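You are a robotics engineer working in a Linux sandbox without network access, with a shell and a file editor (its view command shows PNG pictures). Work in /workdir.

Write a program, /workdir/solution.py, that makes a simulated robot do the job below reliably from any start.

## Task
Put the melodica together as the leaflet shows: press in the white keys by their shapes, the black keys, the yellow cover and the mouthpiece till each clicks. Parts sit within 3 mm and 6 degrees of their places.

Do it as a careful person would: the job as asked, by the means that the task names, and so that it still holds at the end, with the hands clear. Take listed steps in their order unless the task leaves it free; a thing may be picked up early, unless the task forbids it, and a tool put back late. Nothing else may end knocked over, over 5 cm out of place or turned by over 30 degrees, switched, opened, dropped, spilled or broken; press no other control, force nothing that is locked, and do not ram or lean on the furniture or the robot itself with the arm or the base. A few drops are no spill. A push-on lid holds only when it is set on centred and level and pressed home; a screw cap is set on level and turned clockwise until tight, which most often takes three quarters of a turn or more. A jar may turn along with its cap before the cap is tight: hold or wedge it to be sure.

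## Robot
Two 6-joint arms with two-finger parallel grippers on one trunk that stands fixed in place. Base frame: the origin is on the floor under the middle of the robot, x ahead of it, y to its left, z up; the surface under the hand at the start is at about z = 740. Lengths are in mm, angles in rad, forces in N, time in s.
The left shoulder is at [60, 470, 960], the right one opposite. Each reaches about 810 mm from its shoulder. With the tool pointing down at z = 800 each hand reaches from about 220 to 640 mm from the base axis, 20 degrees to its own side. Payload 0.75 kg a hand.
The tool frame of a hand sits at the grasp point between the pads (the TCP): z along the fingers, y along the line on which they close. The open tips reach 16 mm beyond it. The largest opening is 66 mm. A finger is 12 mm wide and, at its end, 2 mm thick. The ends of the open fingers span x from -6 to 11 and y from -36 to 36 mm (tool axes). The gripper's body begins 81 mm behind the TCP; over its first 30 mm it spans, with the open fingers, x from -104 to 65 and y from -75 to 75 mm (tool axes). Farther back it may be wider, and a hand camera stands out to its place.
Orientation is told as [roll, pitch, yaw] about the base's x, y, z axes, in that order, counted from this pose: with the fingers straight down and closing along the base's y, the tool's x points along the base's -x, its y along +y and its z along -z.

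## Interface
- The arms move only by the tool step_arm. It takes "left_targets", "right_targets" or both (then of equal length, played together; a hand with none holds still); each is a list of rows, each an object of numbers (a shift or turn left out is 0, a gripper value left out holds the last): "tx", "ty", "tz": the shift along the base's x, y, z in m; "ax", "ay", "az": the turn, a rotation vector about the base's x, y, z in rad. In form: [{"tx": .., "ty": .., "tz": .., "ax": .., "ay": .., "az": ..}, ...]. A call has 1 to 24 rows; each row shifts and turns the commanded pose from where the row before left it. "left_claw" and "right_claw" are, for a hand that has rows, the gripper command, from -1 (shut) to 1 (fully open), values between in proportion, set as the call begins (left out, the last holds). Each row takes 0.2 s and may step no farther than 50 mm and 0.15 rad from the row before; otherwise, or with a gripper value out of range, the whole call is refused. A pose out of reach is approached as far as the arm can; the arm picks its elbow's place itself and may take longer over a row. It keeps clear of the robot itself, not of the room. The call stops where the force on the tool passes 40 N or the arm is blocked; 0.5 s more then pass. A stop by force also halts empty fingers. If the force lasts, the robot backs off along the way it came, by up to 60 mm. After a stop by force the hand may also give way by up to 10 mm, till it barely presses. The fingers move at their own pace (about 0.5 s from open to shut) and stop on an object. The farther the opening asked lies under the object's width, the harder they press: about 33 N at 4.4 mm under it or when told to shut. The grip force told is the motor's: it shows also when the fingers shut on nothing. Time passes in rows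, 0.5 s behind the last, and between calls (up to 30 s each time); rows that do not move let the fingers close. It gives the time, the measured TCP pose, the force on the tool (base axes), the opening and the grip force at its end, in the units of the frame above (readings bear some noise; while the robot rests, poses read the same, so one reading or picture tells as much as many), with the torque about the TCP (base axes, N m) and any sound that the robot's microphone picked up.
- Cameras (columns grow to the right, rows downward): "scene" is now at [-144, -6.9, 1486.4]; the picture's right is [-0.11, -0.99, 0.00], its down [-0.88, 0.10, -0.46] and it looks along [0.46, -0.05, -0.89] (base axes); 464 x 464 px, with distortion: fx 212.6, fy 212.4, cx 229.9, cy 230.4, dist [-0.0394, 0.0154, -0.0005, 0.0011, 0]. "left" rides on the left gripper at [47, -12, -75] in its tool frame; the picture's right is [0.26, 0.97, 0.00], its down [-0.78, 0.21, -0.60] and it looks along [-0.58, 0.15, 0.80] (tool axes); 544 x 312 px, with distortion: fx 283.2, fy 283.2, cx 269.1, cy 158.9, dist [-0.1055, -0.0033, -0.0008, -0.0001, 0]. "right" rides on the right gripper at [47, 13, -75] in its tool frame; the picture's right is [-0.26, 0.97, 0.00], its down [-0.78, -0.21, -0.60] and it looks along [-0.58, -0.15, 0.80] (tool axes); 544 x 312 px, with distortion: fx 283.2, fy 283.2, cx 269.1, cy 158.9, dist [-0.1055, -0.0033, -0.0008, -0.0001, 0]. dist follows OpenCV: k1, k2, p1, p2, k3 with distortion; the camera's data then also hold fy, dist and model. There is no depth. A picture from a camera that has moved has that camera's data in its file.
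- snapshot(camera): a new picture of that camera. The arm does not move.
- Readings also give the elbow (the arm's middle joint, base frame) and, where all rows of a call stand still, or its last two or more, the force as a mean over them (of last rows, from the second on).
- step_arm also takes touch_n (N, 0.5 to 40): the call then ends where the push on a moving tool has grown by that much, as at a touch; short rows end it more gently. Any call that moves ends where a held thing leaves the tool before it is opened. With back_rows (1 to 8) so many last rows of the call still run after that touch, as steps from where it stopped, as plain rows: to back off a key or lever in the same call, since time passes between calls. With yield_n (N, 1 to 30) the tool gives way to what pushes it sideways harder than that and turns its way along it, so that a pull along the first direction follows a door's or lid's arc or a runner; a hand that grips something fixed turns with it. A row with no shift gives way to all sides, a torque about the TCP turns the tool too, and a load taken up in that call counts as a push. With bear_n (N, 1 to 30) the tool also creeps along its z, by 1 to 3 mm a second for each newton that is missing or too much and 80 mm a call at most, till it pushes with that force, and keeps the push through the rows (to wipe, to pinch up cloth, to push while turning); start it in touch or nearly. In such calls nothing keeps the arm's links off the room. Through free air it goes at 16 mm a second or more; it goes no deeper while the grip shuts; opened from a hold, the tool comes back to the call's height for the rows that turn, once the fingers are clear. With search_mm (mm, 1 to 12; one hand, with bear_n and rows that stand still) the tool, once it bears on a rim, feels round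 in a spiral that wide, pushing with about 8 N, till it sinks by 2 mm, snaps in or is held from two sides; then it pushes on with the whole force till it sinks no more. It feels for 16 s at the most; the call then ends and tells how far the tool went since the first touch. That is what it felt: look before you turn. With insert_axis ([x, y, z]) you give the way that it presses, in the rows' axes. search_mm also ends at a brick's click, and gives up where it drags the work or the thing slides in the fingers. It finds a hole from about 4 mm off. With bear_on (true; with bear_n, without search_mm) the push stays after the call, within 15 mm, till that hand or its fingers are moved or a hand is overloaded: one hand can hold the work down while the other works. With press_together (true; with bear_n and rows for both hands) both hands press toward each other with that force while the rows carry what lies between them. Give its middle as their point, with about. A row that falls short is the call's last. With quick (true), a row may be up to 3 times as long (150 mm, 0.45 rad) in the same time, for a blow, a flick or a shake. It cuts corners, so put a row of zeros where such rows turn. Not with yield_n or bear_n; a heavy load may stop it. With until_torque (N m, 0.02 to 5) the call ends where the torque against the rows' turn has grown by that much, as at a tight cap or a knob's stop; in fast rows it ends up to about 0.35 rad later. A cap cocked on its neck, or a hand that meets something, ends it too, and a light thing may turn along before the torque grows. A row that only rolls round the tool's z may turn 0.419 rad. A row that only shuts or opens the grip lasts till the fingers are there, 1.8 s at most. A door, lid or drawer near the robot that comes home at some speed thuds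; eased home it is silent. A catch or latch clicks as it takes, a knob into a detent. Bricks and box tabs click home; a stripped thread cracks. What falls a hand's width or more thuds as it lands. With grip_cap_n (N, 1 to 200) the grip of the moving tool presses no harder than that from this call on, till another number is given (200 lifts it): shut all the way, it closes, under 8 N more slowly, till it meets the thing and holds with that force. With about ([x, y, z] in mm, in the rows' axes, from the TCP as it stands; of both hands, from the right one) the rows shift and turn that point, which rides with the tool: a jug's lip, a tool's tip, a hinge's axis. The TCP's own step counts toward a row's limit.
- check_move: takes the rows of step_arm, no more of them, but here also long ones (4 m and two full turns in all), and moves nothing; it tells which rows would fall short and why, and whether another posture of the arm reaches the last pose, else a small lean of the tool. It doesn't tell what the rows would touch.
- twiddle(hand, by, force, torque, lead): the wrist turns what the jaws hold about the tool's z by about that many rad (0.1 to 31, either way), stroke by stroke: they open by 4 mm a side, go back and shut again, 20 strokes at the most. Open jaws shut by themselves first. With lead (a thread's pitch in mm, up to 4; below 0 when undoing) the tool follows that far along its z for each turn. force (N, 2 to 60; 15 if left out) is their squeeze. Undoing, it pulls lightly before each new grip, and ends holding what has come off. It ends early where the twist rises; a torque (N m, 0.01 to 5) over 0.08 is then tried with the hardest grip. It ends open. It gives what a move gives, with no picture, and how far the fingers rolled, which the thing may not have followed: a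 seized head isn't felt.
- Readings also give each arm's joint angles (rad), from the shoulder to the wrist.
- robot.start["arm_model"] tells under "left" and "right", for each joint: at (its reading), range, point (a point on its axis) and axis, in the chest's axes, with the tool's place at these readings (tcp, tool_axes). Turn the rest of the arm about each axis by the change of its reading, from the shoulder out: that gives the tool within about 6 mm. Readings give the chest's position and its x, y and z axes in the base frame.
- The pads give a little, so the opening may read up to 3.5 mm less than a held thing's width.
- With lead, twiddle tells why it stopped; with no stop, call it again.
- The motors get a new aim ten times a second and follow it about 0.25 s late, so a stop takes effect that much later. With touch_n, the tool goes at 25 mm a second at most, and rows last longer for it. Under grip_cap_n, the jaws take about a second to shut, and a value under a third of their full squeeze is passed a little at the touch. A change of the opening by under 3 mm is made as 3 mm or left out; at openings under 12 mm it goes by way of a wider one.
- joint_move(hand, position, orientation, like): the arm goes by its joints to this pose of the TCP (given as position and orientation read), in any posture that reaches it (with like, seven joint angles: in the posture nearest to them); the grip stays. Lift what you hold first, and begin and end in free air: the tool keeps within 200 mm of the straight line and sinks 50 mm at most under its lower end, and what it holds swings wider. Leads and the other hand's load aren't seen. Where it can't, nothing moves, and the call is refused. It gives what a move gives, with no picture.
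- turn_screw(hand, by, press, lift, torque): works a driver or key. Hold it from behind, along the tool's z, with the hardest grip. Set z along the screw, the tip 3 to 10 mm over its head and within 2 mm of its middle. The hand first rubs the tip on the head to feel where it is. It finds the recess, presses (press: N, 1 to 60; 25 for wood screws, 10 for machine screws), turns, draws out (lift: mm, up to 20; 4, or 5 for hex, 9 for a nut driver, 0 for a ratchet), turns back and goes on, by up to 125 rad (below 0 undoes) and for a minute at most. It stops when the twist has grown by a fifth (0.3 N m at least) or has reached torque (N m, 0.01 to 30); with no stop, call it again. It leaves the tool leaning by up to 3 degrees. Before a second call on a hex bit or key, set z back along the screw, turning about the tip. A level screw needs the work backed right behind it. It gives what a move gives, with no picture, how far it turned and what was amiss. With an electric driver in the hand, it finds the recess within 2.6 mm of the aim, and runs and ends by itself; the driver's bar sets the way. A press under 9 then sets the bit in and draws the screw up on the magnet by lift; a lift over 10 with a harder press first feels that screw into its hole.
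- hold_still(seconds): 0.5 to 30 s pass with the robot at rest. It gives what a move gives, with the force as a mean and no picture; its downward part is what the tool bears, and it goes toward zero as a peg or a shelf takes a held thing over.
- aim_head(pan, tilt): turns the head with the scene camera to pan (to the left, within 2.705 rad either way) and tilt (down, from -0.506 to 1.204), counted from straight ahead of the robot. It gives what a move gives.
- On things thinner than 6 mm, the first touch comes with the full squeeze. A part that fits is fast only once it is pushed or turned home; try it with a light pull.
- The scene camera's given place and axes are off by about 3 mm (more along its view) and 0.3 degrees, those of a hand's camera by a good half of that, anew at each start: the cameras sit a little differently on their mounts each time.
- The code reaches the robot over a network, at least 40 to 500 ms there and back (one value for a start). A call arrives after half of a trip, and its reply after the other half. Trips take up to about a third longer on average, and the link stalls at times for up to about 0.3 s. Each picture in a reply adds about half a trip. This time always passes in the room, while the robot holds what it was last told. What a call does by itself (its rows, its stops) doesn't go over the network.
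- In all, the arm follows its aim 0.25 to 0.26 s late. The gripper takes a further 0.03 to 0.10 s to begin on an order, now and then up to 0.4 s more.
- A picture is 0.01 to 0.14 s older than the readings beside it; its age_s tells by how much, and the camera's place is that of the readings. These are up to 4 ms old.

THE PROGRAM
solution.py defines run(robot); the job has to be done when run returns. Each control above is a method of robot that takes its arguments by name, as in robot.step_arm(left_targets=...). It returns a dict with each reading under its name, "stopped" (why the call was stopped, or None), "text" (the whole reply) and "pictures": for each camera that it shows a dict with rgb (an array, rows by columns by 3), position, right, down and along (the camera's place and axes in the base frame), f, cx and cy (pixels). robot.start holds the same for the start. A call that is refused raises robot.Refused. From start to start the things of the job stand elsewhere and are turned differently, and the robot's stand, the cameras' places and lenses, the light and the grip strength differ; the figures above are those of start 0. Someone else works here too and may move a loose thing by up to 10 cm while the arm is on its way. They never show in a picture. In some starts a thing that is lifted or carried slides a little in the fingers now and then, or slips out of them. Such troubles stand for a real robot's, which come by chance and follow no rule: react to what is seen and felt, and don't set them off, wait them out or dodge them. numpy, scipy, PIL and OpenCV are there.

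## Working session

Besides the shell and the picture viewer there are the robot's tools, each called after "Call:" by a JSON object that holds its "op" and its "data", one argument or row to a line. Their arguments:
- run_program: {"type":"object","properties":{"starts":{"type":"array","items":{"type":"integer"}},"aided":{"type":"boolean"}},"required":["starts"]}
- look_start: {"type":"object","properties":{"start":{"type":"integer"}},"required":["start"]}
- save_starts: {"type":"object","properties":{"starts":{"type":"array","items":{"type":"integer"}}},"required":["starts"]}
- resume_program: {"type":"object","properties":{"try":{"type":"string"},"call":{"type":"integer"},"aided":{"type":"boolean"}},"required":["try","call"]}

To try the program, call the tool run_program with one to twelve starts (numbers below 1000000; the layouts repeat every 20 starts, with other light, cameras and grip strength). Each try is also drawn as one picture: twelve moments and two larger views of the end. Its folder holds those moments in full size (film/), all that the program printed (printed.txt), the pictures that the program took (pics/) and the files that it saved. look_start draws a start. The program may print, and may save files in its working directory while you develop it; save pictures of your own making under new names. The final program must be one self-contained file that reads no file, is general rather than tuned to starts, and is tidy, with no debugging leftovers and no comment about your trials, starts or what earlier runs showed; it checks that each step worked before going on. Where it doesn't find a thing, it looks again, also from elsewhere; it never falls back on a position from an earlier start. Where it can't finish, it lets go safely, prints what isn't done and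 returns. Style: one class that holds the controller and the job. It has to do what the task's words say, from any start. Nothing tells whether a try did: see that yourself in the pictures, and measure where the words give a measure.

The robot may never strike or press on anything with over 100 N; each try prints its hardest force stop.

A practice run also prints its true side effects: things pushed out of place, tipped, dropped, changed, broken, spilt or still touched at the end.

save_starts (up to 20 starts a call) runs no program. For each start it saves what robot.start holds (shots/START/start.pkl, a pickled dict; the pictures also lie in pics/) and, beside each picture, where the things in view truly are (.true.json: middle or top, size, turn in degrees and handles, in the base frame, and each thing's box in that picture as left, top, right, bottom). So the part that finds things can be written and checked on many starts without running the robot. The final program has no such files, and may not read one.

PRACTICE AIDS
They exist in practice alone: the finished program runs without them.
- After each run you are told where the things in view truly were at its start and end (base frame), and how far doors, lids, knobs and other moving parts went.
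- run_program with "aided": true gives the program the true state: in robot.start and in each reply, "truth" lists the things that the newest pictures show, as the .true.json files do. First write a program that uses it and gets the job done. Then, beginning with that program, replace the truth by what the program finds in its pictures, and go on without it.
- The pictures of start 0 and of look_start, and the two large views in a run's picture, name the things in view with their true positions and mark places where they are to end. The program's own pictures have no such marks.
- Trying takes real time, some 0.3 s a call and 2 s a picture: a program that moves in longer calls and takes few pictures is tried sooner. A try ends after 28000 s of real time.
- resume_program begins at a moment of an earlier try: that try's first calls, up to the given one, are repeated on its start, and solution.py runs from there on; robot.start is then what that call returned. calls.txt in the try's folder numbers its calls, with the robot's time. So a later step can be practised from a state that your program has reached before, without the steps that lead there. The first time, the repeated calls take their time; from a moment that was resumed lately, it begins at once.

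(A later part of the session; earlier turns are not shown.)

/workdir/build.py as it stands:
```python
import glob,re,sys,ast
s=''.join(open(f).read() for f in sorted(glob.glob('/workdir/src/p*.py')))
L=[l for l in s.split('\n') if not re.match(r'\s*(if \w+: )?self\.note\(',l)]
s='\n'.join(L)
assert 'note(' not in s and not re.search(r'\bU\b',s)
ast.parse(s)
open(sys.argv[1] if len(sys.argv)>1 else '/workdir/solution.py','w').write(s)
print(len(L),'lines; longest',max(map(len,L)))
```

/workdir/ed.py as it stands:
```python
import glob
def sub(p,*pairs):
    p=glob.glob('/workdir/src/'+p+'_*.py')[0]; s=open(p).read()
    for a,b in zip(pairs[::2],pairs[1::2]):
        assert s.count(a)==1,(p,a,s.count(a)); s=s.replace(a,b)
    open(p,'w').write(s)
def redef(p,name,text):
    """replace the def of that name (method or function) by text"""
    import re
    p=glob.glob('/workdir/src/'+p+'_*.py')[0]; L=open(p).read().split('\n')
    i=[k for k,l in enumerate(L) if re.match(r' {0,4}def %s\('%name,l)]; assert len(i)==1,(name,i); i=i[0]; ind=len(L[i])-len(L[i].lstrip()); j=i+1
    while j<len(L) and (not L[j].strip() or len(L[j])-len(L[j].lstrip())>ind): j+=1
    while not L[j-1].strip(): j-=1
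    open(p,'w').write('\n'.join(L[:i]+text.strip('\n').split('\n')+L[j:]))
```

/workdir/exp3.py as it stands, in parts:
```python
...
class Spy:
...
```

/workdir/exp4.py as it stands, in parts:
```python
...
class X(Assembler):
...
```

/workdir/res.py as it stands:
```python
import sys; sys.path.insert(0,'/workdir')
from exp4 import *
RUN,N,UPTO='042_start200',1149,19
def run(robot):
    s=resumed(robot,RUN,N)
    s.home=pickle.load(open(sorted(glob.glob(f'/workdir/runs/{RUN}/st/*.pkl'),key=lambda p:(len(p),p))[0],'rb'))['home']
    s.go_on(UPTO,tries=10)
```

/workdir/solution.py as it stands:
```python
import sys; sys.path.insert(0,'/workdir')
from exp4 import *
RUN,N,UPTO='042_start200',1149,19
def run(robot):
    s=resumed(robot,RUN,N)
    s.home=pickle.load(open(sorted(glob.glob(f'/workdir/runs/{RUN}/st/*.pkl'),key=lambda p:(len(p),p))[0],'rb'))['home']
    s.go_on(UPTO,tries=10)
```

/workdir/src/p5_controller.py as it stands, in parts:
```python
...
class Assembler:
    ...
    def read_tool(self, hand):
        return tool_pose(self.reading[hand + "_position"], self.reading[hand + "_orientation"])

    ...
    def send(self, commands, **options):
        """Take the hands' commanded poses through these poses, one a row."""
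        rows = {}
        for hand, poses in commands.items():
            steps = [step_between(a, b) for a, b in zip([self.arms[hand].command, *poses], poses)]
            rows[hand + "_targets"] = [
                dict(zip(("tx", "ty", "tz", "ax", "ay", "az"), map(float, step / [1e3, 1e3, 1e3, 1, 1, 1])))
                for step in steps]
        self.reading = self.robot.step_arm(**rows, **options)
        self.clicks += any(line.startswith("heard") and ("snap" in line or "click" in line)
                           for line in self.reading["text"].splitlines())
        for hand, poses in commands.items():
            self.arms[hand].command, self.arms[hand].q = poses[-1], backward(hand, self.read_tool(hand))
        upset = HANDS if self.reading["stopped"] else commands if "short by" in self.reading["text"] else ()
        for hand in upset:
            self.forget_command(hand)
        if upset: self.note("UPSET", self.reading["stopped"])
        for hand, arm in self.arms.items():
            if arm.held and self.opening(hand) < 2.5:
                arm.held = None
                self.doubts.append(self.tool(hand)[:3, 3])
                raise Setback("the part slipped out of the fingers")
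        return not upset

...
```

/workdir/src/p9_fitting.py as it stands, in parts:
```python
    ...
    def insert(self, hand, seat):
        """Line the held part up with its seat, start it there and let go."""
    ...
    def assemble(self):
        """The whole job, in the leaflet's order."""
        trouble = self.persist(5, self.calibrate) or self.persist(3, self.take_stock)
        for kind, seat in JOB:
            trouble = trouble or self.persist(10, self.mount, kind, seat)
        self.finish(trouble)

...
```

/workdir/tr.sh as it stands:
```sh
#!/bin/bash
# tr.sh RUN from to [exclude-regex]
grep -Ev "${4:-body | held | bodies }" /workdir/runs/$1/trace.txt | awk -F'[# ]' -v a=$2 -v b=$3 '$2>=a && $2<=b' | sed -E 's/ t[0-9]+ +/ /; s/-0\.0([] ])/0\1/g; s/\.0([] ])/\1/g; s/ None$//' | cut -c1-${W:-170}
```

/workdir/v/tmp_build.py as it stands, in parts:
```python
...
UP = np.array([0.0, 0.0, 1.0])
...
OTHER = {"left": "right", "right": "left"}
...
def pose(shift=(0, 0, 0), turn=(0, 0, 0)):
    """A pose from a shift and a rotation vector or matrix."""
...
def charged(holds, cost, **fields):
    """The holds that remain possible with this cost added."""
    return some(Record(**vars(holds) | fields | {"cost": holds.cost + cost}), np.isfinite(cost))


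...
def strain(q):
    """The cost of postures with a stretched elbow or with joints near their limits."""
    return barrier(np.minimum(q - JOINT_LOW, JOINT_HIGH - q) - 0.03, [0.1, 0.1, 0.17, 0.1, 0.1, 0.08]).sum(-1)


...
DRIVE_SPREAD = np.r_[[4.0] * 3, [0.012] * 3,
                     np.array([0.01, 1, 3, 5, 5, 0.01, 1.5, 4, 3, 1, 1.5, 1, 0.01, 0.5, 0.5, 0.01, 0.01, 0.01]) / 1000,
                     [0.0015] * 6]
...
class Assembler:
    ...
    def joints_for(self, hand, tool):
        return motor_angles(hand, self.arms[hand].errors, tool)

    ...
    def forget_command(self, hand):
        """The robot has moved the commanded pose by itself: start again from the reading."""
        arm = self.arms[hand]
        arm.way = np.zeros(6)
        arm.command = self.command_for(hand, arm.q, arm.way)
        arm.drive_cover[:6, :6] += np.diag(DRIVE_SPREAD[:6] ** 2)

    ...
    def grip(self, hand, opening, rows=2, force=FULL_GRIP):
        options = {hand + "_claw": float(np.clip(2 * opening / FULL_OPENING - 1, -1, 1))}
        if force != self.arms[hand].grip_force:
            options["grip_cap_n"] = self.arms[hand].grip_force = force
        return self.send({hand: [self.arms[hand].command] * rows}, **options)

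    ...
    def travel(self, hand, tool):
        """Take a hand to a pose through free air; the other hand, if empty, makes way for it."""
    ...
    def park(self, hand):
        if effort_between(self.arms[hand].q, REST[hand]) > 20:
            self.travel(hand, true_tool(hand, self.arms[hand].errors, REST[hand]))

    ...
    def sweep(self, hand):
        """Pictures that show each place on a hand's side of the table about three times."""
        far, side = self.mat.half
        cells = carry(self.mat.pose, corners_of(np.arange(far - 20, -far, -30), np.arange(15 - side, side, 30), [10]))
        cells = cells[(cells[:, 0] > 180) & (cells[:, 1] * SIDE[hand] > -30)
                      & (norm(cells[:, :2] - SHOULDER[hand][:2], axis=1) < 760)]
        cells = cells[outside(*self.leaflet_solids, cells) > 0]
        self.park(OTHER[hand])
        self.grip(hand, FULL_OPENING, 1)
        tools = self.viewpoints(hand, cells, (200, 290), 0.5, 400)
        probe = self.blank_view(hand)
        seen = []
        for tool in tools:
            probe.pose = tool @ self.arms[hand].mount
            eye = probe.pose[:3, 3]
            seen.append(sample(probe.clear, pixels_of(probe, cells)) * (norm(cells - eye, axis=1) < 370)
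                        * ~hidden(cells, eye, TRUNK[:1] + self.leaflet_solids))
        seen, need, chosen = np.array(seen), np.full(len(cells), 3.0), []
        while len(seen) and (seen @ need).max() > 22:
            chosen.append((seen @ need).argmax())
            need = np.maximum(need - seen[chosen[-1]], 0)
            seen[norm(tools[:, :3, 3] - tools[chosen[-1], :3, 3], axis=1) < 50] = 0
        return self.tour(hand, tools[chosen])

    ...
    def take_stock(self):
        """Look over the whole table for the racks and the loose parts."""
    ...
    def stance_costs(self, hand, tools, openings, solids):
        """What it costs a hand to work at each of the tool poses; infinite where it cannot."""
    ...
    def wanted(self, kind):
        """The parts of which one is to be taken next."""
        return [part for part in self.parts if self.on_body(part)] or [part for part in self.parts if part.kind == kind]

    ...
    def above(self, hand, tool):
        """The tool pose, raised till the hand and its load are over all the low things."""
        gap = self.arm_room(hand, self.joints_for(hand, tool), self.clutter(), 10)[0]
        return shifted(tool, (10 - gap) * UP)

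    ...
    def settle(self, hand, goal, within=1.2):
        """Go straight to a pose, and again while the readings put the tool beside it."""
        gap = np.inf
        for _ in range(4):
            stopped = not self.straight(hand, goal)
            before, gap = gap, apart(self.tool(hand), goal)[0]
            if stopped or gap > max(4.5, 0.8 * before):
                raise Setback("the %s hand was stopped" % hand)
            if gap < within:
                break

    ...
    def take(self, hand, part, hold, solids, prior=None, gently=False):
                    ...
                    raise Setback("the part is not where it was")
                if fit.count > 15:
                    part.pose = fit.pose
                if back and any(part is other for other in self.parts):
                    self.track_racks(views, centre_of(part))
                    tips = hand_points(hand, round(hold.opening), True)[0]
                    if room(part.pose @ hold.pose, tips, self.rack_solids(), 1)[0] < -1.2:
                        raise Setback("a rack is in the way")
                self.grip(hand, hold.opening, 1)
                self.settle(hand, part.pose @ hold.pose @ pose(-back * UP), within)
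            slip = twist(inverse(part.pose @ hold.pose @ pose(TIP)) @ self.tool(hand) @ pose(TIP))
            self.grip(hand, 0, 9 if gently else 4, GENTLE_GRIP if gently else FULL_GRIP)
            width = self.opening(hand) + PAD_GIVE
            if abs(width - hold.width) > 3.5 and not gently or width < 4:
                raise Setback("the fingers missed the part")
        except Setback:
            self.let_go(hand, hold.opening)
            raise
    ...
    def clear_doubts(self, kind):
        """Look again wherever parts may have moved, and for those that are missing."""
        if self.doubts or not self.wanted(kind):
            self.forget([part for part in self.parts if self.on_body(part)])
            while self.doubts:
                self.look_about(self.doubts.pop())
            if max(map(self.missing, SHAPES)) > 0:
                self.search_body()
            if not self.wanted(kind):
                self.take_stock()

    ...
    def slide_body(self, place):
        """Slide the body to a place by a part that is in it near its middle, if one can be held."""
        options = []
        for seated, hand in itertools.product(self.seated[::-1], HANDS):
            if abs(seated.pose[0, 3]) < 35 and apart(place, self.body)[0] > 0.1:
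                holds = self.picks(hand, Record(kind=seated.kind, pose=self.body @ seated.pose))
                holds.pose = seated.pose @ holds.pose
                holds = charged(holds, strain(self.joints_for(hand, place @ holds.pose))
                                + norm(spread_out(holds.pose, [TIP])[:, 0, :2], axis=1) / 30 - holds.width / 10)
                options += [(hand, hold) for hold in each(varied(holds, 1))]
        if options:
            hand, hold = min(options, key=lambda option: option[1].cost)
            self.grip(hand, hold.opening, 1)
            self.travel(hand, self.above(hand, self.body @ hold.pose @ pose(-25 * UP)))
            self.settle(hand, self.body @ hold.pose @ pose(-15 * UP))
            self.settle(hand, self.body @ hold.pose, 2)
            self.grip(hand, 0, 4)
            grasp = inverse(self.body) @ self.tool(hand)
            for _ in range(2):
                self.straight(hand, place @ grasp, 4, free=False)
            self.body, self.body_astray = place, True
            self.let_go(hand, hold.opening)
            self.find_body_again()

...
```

```bash
cd /workdir && W=170 ./tr.sh 043_start200 0 9999 "rack|line|bodies|held|take| body |off " | cut -c1-150 | head -30; sed -i "s/^RUN,N,UPTO=.*/RUN,N,UPTO='042_start206',845,15/" res.py; cp res.py solution.py
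```

```text
#1149 MARK 17 cpu 1.61
#1160 again 0.38 [-0.3 -3.1 0.4 0 0 -0.8] [2.6 11.8 0.7 0 0 -2.6]
#1160 propped 0.73 [2.2 1.3 7.7 0.2 -3.6 0.1]
#1167 slide right [-23.2 8 -7 -0.2 3.5 -0.2] [-21.5 9.6 -6.6 -0.3 3.4 -0.3] 8.30 9.00
#1178 again 0.74 [2.6 1.4 -0.2 0.1 0.1 -0.1] [3.6 19.8 -0.2 0.1 0.1 -0.5]
#1182 inspect 0.75 329 0.99 0.55 [0.3 -0.2 0.7 0 -0.1 0.1]
#1182 MARK 18 cpu 19.85
#1182 PICK mouthpiece left [367.9 180.1 756.7] [0 -0.1 1] 1.27 ([-39 0 -3] [0 0 -1])
#1192 grip [0.1 -0.7 0.2 -0.1 0 0.1] 15.40 16
#1194 CHAIN left 0.75 ([-39.2 -0.1 -2.9] [0 0 -1])
#1209 push 7 0 [5.3 -0.2 -0.1] [-2.6 1.3 0]
#1210 push 12 0 [7.1 0.9 -1.3] [-3.2 0.9 -0.7]
#1213 push 12 0 [0.1 3.7 -0.2] [-0.3 0.8 0.1]
#1214 UPSET stopped in row 5 (left hand): the arm was blocked; the commanded pose is now the measured one
#1214 push 17 0 [0.4 5.5 -0.9] [-0.4 2.9 0] stopped in row 5 (left hand): the arm was blocked; the commanded pose is now the measured one
#1215 UPSET stopped in row 3 (left hand): the force on the tool passed its limit at 40 N (the readings are from after the stop); the commanded pose is
#1215 push 23 0 [0.9 12 -1.2] [-1.2 4.3 -0.3] stopped in row 3 (left hand): the force on the tool passed its limit at 40 N (the readings are from afte
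#1223 inspect 0.96 125 3.10 0.33 [-3.1 -0.1 0.1 0 -0.7 -0.6]
#1237 grip [-1 0.4 0.5 0 0.1 -0.1] 19.40 20
#1238 push 7 0 [-0.8 0 0] [-1.2 1.3 0.1]
#1239 push 12 0 [-0.7 1.5 -0.2] [-1.5 2 -0.3]
#1240 UPSET stopped in row 5 (left hand): the arm was blocked; the commanded pose is now the measured one
#1240 push 17 1 [-0.4 0.2 -0.1] [-4.2 4 -0.2] stopped in row 5 (left hand): the arm was blocked; the commanded pose is now the measured one
#1248 inspect 0.90 117 0.18 0.41 [-0.2 -0.1 0 0 -0.5 -1.3]
#1248 MARK 19 cpu 26.95
```

Call:
{"op": "resume_program", "data": {
  "try": "042_start206",
  "call": 845
}}

```text
start 206: the program ran to its end; ended at 1250 s after 75 calls; force stops 0; side effects: none; picture: runs/044_start206/film.png
truly, at the start (base frame, mm): melodica body middle [460.0, -31.0, 758.0], turned 89.0 degrees; white melodica key middle [360.0, -415.0, 758.0], turned -89.0 degrees; white melodica key middle [289.0, -234.0, 750.0], turned 128.0 degrees; white melodica key middle [499.0, -367.0, 758.0], turned -89.0 degrees; white melodica key middle [317.0, -524.0, 750.0], turned -94.0 degrees; white melodica key middle [358.0, -325.0, 758.0], turned -89.0 degrees; white melodica key middle [500.0, -412.0, 758.0], turned -89.0 degrees; white melodica key middle [473.0, -210.0, 750.0], turned -71.0 degrees; white melodica key middle [359.0, -370.0, 758.0], turned -89.0 degrees; white melodica key middle [636.0, -477.0, 750.0], turned -53.0 degrees; white melodica key middle [498.0, -322.0, 758.0], turned -89.0 degrees; black melodica key middle [422.0, 341.0, 746.0], turned 86.0 degrees; black melodica key middle [436.0, 262.0, 763.0], turned -96.0 degrees; black melodica key middle [431.0, 218.0, 763.0], turned -96.0 degrees; black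 melodica key middle [382.0, 171.0, 749.0], turned 174.0 degrees; black melodica key middle [637.0, 388.0, 745.0], turned 55.0 degrees
truly, at the end (base frame, mm): melodica body middle [444.0, -36.0, 758.0], turned 90.0 degrees; white melodica key middle [451.0, -69.0, 766.0], turned 90.0 degrees; white melodica key middle [451.0, -25.0, 766.0], turned 90.0 degrees; white melodica key middle [451.0, -90.0, 766.0], turned 90.0 degrees; white melodica key middle [451.0, 17.0, 765.0], turned 90.0 degrees; white melodica key middle [451.0, -111.0, 766.0], turned 90.0 degrees; white melodica key middle [451.0, -47.0, 766.0], turned 90.0 degrees; white melodica key middle [451.0, -4.0, 766.0], turned 90.0 degrees; white melodica key middle [451.0, -133.0, 766.0], turned 90.0 degrees; white melodica key middle [451.0, 39.0, 766.0], turned 90.0 degrees; white melodica key middle [451.0, 61.0, 766.0], turned 90.0 degrees; black melodica key middle [429.0, -15.0, 770.0], turned 90.0 degrees; black melodica key middle [428.0, -122.0, 770.0], turned 90.0 degrees; black melodica key middle [428.0, -101.0, 770.0], turned 90.0 degrees; black melodica key middle [428.0, -58.0, 770.0], turned 90.0 degrees; black melodica key middle [428.0, -36.0, 770.0], turned 90.0 degrees
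All parts are in place.
```

```bash
cd /workdir && W=170 ./tr.sh 044_start206 0 9999 "rack|line|bodies|held|take| body |off " | cut -c1-150 | head -30; sed -i "s/^RUN,N,UPTO=.*/RUN,N,UPTO='042_start206',921,16/" res.py; cp res.py solution.py
```

```text
#845 MARK 14 cpu 1.42
#845 PICK black right [433.7 -11.5 780.5] [0.1 0 1] 3.78 ([0 8.4 13.1] [0 -0.5 -0.9])
#854 grip [-0.4 -0.8 -0.6 0.1 -0.1 0.1] 9.10 9.00
#856 lifted 0.15 745
#859 SETBACK the part is fast in the body
#859 MARK 14 cpu 2.92
#870 again 0.83 [-0.6 2.6 -0.5 0 0 1.3] [-3 7.1 -0.4 0 0 0.4]
#882 about [413.3 -13.6 755.1] (cover [303.5 -28.2 760.1] 0.73)
#903 search
#903 found (black [20.8 15.4 35.9] 0.84 0.32)
#907 inspect 0.84 78 3.34 0.63 [-0.3 -0.2 2.9 1.1 -0.1 -0.8]
#913 push 12 1 [-0.8 0.4 -2.5]
#918 inspect 0.80 115 0.95 0.16 [-0.1 0.1 0.8 0.4 0 0]
#918 MARK 15 cpu 11.98
```

Call:
{"op": "resume_program", "data": {
  "try": "042_start206",
  "call": 921
}}

```text
start 206: the program ran to its end; ended at 1426 s after 106 calls; force stops 0; side effects: none; picture: runs/045_start206/film.png
truly, at the start (base frame, mm): melodica body middle [460.0, -31.0, 758.0], turned 89.0 degrees; white melodica key middle [360.0, -415.0, 758.0], turned -89.0 degrees; white melodica key middle [289.0, -234.0, 750.0], turned 128.0 degrees; white melodica key middle [499.0, -367.0, 758.0], turned -89.0 degrees; white melodica key middle [317.0, -524.0, 750.0], turned -94.0 degrees; white melodica key middle [358.0, -325.0, 758.0], turned -89.0 degrees; white melodica key middle [500.0, -412.0, 758.0], turned -89.0 degrees; white melodica key middle [473.0, -210.0, 750.0], turned -71.0 degrees; white melodica key middle [359.0, -370.0, 758.0], turned -89.0 degrees; white melodica key middle [636.0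, -477.0, 750.0], turned -53.0 degrees; white melodica key middle [498.0, -322.0, 758.0], turned -89.0 degrees; black melodica key middle [422.0, 341.0, 746.0], turned 86.0 degrees; black melodica key middle [436.0, 262.0, 763.0], turned -96.0 degrees; black melodica key middle [431.0, 218.0, 763.0], turned -96.0 degrees; black melodica key middle [382.0, 171.0, 749.0], turned 174.0 degrees; black melodica key middle [637.0, 388.0, 745.0], turned 55.0 degrees
truly, at the end (base frame, mm): melodica body middle [497.0, -178.0, 758.0], turned 82.0 degrees; white melodica key middle [499.0, -211.0, 766.0], turned 82.0 degrees; white melodica key middle [505.0, -168.0, 766.0], turned 82.0 degrees; white melodica key middle [496.0, -232.0, 766.0], turned 82.0 degrees; white melodica key middle [512.0, -125.0, 766.0], turned 82.0 degrees; white melodica key middle [493.0, -253.0, 766.0], turned 82.0 degrees; white melodica key middle [502.0, -189.0, 766.0], turned 82.0 degrees; white melodica key middle [508.0, -147.0, 766.0], turned 82.0 degrees; white melodica key middle [490.0, -274.0, 766.0], turned 82.0 degrees; white melodica key middle [515.0, -104.0, 766.0], turned 82.0 degrees; white melodica key middle [518.0, -83.0, 766.0], turned 82.0 degrees; black melodica key middle [484.0, -154.0, 770.0], turned 82.0 degrees; black melodica key middle [469.0, -261.0, 770.0], turned 82.0 degrees; black melodica key middle [472.0, -239.0, 770.0], turned 82.0 degrees; black melodica key middle [479.0, -197.0, 770.0], turned 82.0 degrees; black melodica key middle [482.0, -175.0, 770.0], turned 82.0 degrees
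Stopped: the right hand was stopped. Not in place: 2 x black key, 1 x cover, 1 x mouthpiece.
```

```bash
cd /workdir && W=200 ./tr.sh 045_start206 0 9999 "rack|line|bodies|held|take| body |off " | cut -c1-200 | head -40; grep -A32 "^#92[2-9] \|^#93[0-2] " runs/045_start206/texts.txt | grep -E "^#|(right|left)_(pos|width)|heard|top|short" | cut -c1-150 | paste -sd' ' | sed 's/#9/\n#9/g' | sed -E 's/_position//g; s/_targets//g' | cut -c1-200
```

```text
#921 MARK 15 cpu 0.63
#929 UPSET
#930 UPSET
#930 slide right [192.4 22.1 -0.2 0 0 0] [45.5 -22 -2.7 0.4 1.1 -7.1] 8.10 9.00
#942 again 0.83 [-145.8 -44.2 -0.2 0 0.1 -7.1] [-1.6 4.1 -0.2 0 0.1 -0.9]
#942 PICK black left [485.5 208.1 749.5] [1 0 0] 16.01 ([0.8 -12 10.3] [-1 0.3 0]) ([0 8.4 13.1] [0 -0.7 -0.7])
#953 grip [-0.7 0.5 0.8 -0.3 -0.2 -0.2] 20.80 20.60
#955 CHAIN left 8.17 ([-0.2 -11.5 10.5] [-1 0.3 0]) ([0 8.4 13.1] [0 -0.7 -0.7])
#966 SETBACK the right hand was stopped
#966 MARK 15 cpu 8.45
#966 CHAIN left 8.17 ([-0.6 -11.3 10.5] [-1 0.3 0]) ([0 8.4 13.1] [0 -0.7 -0.7])
#976 SETBACK the right hand was stopped
#976 MARK 15 cpu 8.73
#993 about [510.5 388.2 755.1] (black [521.8 390.5 744.4] 0.90) (black [637.3 285.1 744.8] 0.82)
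#997 SETBACK the right hand was stopped
#997 MARK 15 cpu 11.89
#1001 SETBACK the right hand was stopped
#1001 MARK 15 cpu 12.48
#1005 SETBACK the right hand was stopped
#1005 MARK 15 cpu 13.08
#1009 SETBACK the right hand was stopped
#1009 MARK 15 cpu 13.67
#1013 SETBACK the right hand was stopped
#1013 MARK 15 cpu 14.27
#1017 SETBACK the right hand was stopped
#1017 MARK 15 cpu 14.88
#1021 SETBACK the right hand was stopped
#1021 MARK 15 cpu 15.43
#1025 SETBACK the right hand was stopped
#1025 MARK 15 cpu 16.00

#922 step_arm {'right': 1, 'right_claw': -0.36363636363636365} left: [483.5, -90.3, 873.3] left_width: 66.0 right: [455.2, -198.6, 845.3] right_width: 20.9 
#923 step_arm {'right': 5, 'quick': True} left: [483.5, -90.3, 873.3] left_width: 66.0 right: [459.8, -221.6, 817.4] right_width: 20.9 
#924 step_arm {'right': 2} left: [483.5, -90.3, 873.3] left_width: 66.0 right: [462.6, -222.0, 809.8] right_width: 20.9 
#925 step_arm {'right': 2} left: [483.5, -90.3, 873.3] left_width: 66.0 right: [461.5, -222.2, 809.6] right_width: 20.9 
#926 step_arm {'right': 3} left: [483.5, -90.3, 873.3] left_width: 66.0 right: [464.6, -221.3, 796.2] right_width: 20.9 
#927 step_arm {'right': 4, 'right_claw': -1.0} left: [483.5, -90.3, 873.3] left_width: 66.0 right: [465.0, -221.3, 796.2] right_width: 8.4 
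#928 step_arm {'right': 17} left: [501.1, -75.9, 872.5] left_width: 65.8 right: [477.0, -184.9, 793.8] right_width: 8.4 
#929 step_arm {'right': 17} left: [516.0, -63.2, 872.1] left_width: 65.6 right: [488.4, -174.0, 793.6] right_width: 8.1 right hand out of reach, approached as far as the arm can: row 9 (row 9: the arm
#930 step_arm {'right': 20} left: [516.0, -63.2, 872.1] left_width: 65.6 right: [488.4, -174.0, 793.6] right_width: 8.1 right hand out of reach, approached as far as the arm can: row 1 (row 1: the arm
#931 step_arm {'right': 3, 'right_claw': -0.36363636363636365} left: [516.4, -62.8, 871.8] left_width: 65.6 right: [488.3, -173.5, 793.1] right_width: 20.9 
#932 step_arm {'right': 6} left: [507.0, -70.6, 869.7] left_width: 65.8 right: [464.3, -149.9, 830.8] right_width: 21.1 
#933 step_arm {'left': 14, 'quick': True} left: [331.1, 402.1, 938.8] left_width: 66.0 right: [438.3, -118.8, 833.8]
```

```bash
cd /workdir && cat > e_.py <<'E'
from ed import *
sub('p5','''        arm.drive_cover[:6, :6] += np.diag(DRIVE_SPREAD[:6] ** 2)''','''        arm.drive_cover[:6, :6] += np.diag((3 * DRIVE_SPREAD[:6]) ** 2)''',
'''"""The robot has moved the commanded pose by itself: start again from the reading."""''','''"""The robot may have moved the commanded pose by itself: start again from the reading."""''')
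sub('p8','''            if stopped or gap > max(4.5, 0.8 * before):
''','''            if stopped or gap > max(4.5, 0.8 * before):
                self.forget_command(hand)
''','''            if not self.wanted(kind):
                self.take_stock()''','''            if not self.wanted(kind) or self.attempts[len(self.seated)] % 4 == 0:
                self.take_stock()''')
sub('p9','''                holds = charged(holds, strain(self.joints_for(hand, place @ holds.pose))
''','''                holds = charged(holds, self.stance_costs(hand, place @ holds.pose, holds.opening, self.fixtures)
''','''            self.grip(hand, hold.opening, 1)
            self.travel(hand, self.above(hand, self.body @ hold.pose @ pose(-25 * UP)))''','''            self.park(OTHER[hand])
            self.grip(hand, hold.opening, 1)
            self.travel(hand, self.above(hand, self.body @ hold.pose @ pose(-25 * UP)))''')
E
PYTHONPATH=. python e_.py && python build.py v/tmp_build.py
```

```text
2679 lines; longest 134
```

Call:
{"op": "resume_program", "data": {
  "try": "042_start206",
  "call": 921
}}

```text
start 206: the program ran to its end; ended at 1496 s after 198 calls; force stops 0; side effects: none; picture: runs/046_start206/film.png
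truly, at the start (base frame, mm): melodica body middle [460.0, -31.0, 758.0], turned 89.0 degrees; white melodica key middle [360.0, -415.0, 758.0], turned -89.0 degrees; white melodica key middle [289.0, -234.0, 750.0], turned 128.0 degrees; white melodica key middle [499.0, -367.0, 758.0], turned -89.0 degrees; white melodica key middle [317.0, -524.0, 750.0], turned -94.0 degrees; white melodica key middle [358.0, -325.0, 758.0], turned -89.0 degrees; white melodica key middle [500.0, -412.0, 758.0], turned -89.0 degrees; white melodica key middle [473.0, -210.0, 750.0], turned -71.0 degrees; white melodica key middle [359.0, -370.0, 758.0], turned -89.0 degrees; white melodica key middle [636.0, -477.0, 750.0], turned -53.0 degrees; white melodica key middle [498.0, -322.0, 758.0], turned -89.0 degrees; black melodica key middle [422.0, 341.0, 746.0], turned 86.0 degrees; black melodica key middle [436.0, 262.0, 763.0], turned -96.0 degrees; black melodica key middle [431.0, 218.0, 763.0], turned -96.0 degrees; black melodica key middle [382.0, 171.0, 749.0], turned 174.0 degrees; black melodica key middle [637.0, 388.0, 745.0], turned 55.0 degrees
truly, at the end (base frame, mm): melodica body middle [466.0, -45.0, 758.0], turned 87.0 degrees; white melodica key middle [472.0, -78.0, 766.0], turned 87.0 degrees; white melodica key middle [474.0, -35.0, 765.0], turned 87.0 degrees; white melodica key middle [471.0, -99.0, 766.0], turned 87.0 degrees; white melodica key middle [476.0, 8.0, 766.0], turned 87.0 degrees; white melodica key middle [470.0, -121.0, 766.0], turned 87.0 degrees; white melodica key middle [473.0, -56.0, 766.0], turned 87.0 degrees; white melodica key middle [475.0, -13.0, 766.0], turned 87.0 degrees; white melodica key middle [469.0, -142.0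, 766.0], turned 87.0 degrees; white melodica key middle [477.0, 30.0, 766.0], turned 87.0 degrees; white melodica key middle [478.0, 51.0, 766.0], turned 87.0 degrees; black melodica key middle [451.0, -23.0, 770.0], turned 87.0 degrees; black melodica key middle [446.0, -131.0, 770.0], turned 87.0 degrees; black melodica key middle [447.0, -109.0, 770.0], turned 87.0 degrees; black melodica key middle [450.0, -66.0, 770.0], turned 87.0 degrees; black melodica key middle [451.0, -45.0, 771.0], turned 87.0 degrees
All parts are in place.
```

```bash
cd /workdir && cat > full.py <<'E'
import sys; sys.path.insert(0,'/workdir')
from exp4 import *
def run(robot):
    X(Spy(robot)).assemble()
E
cp full.py solution.py; cp -r src v/src_047
```

```text
(no output)
```

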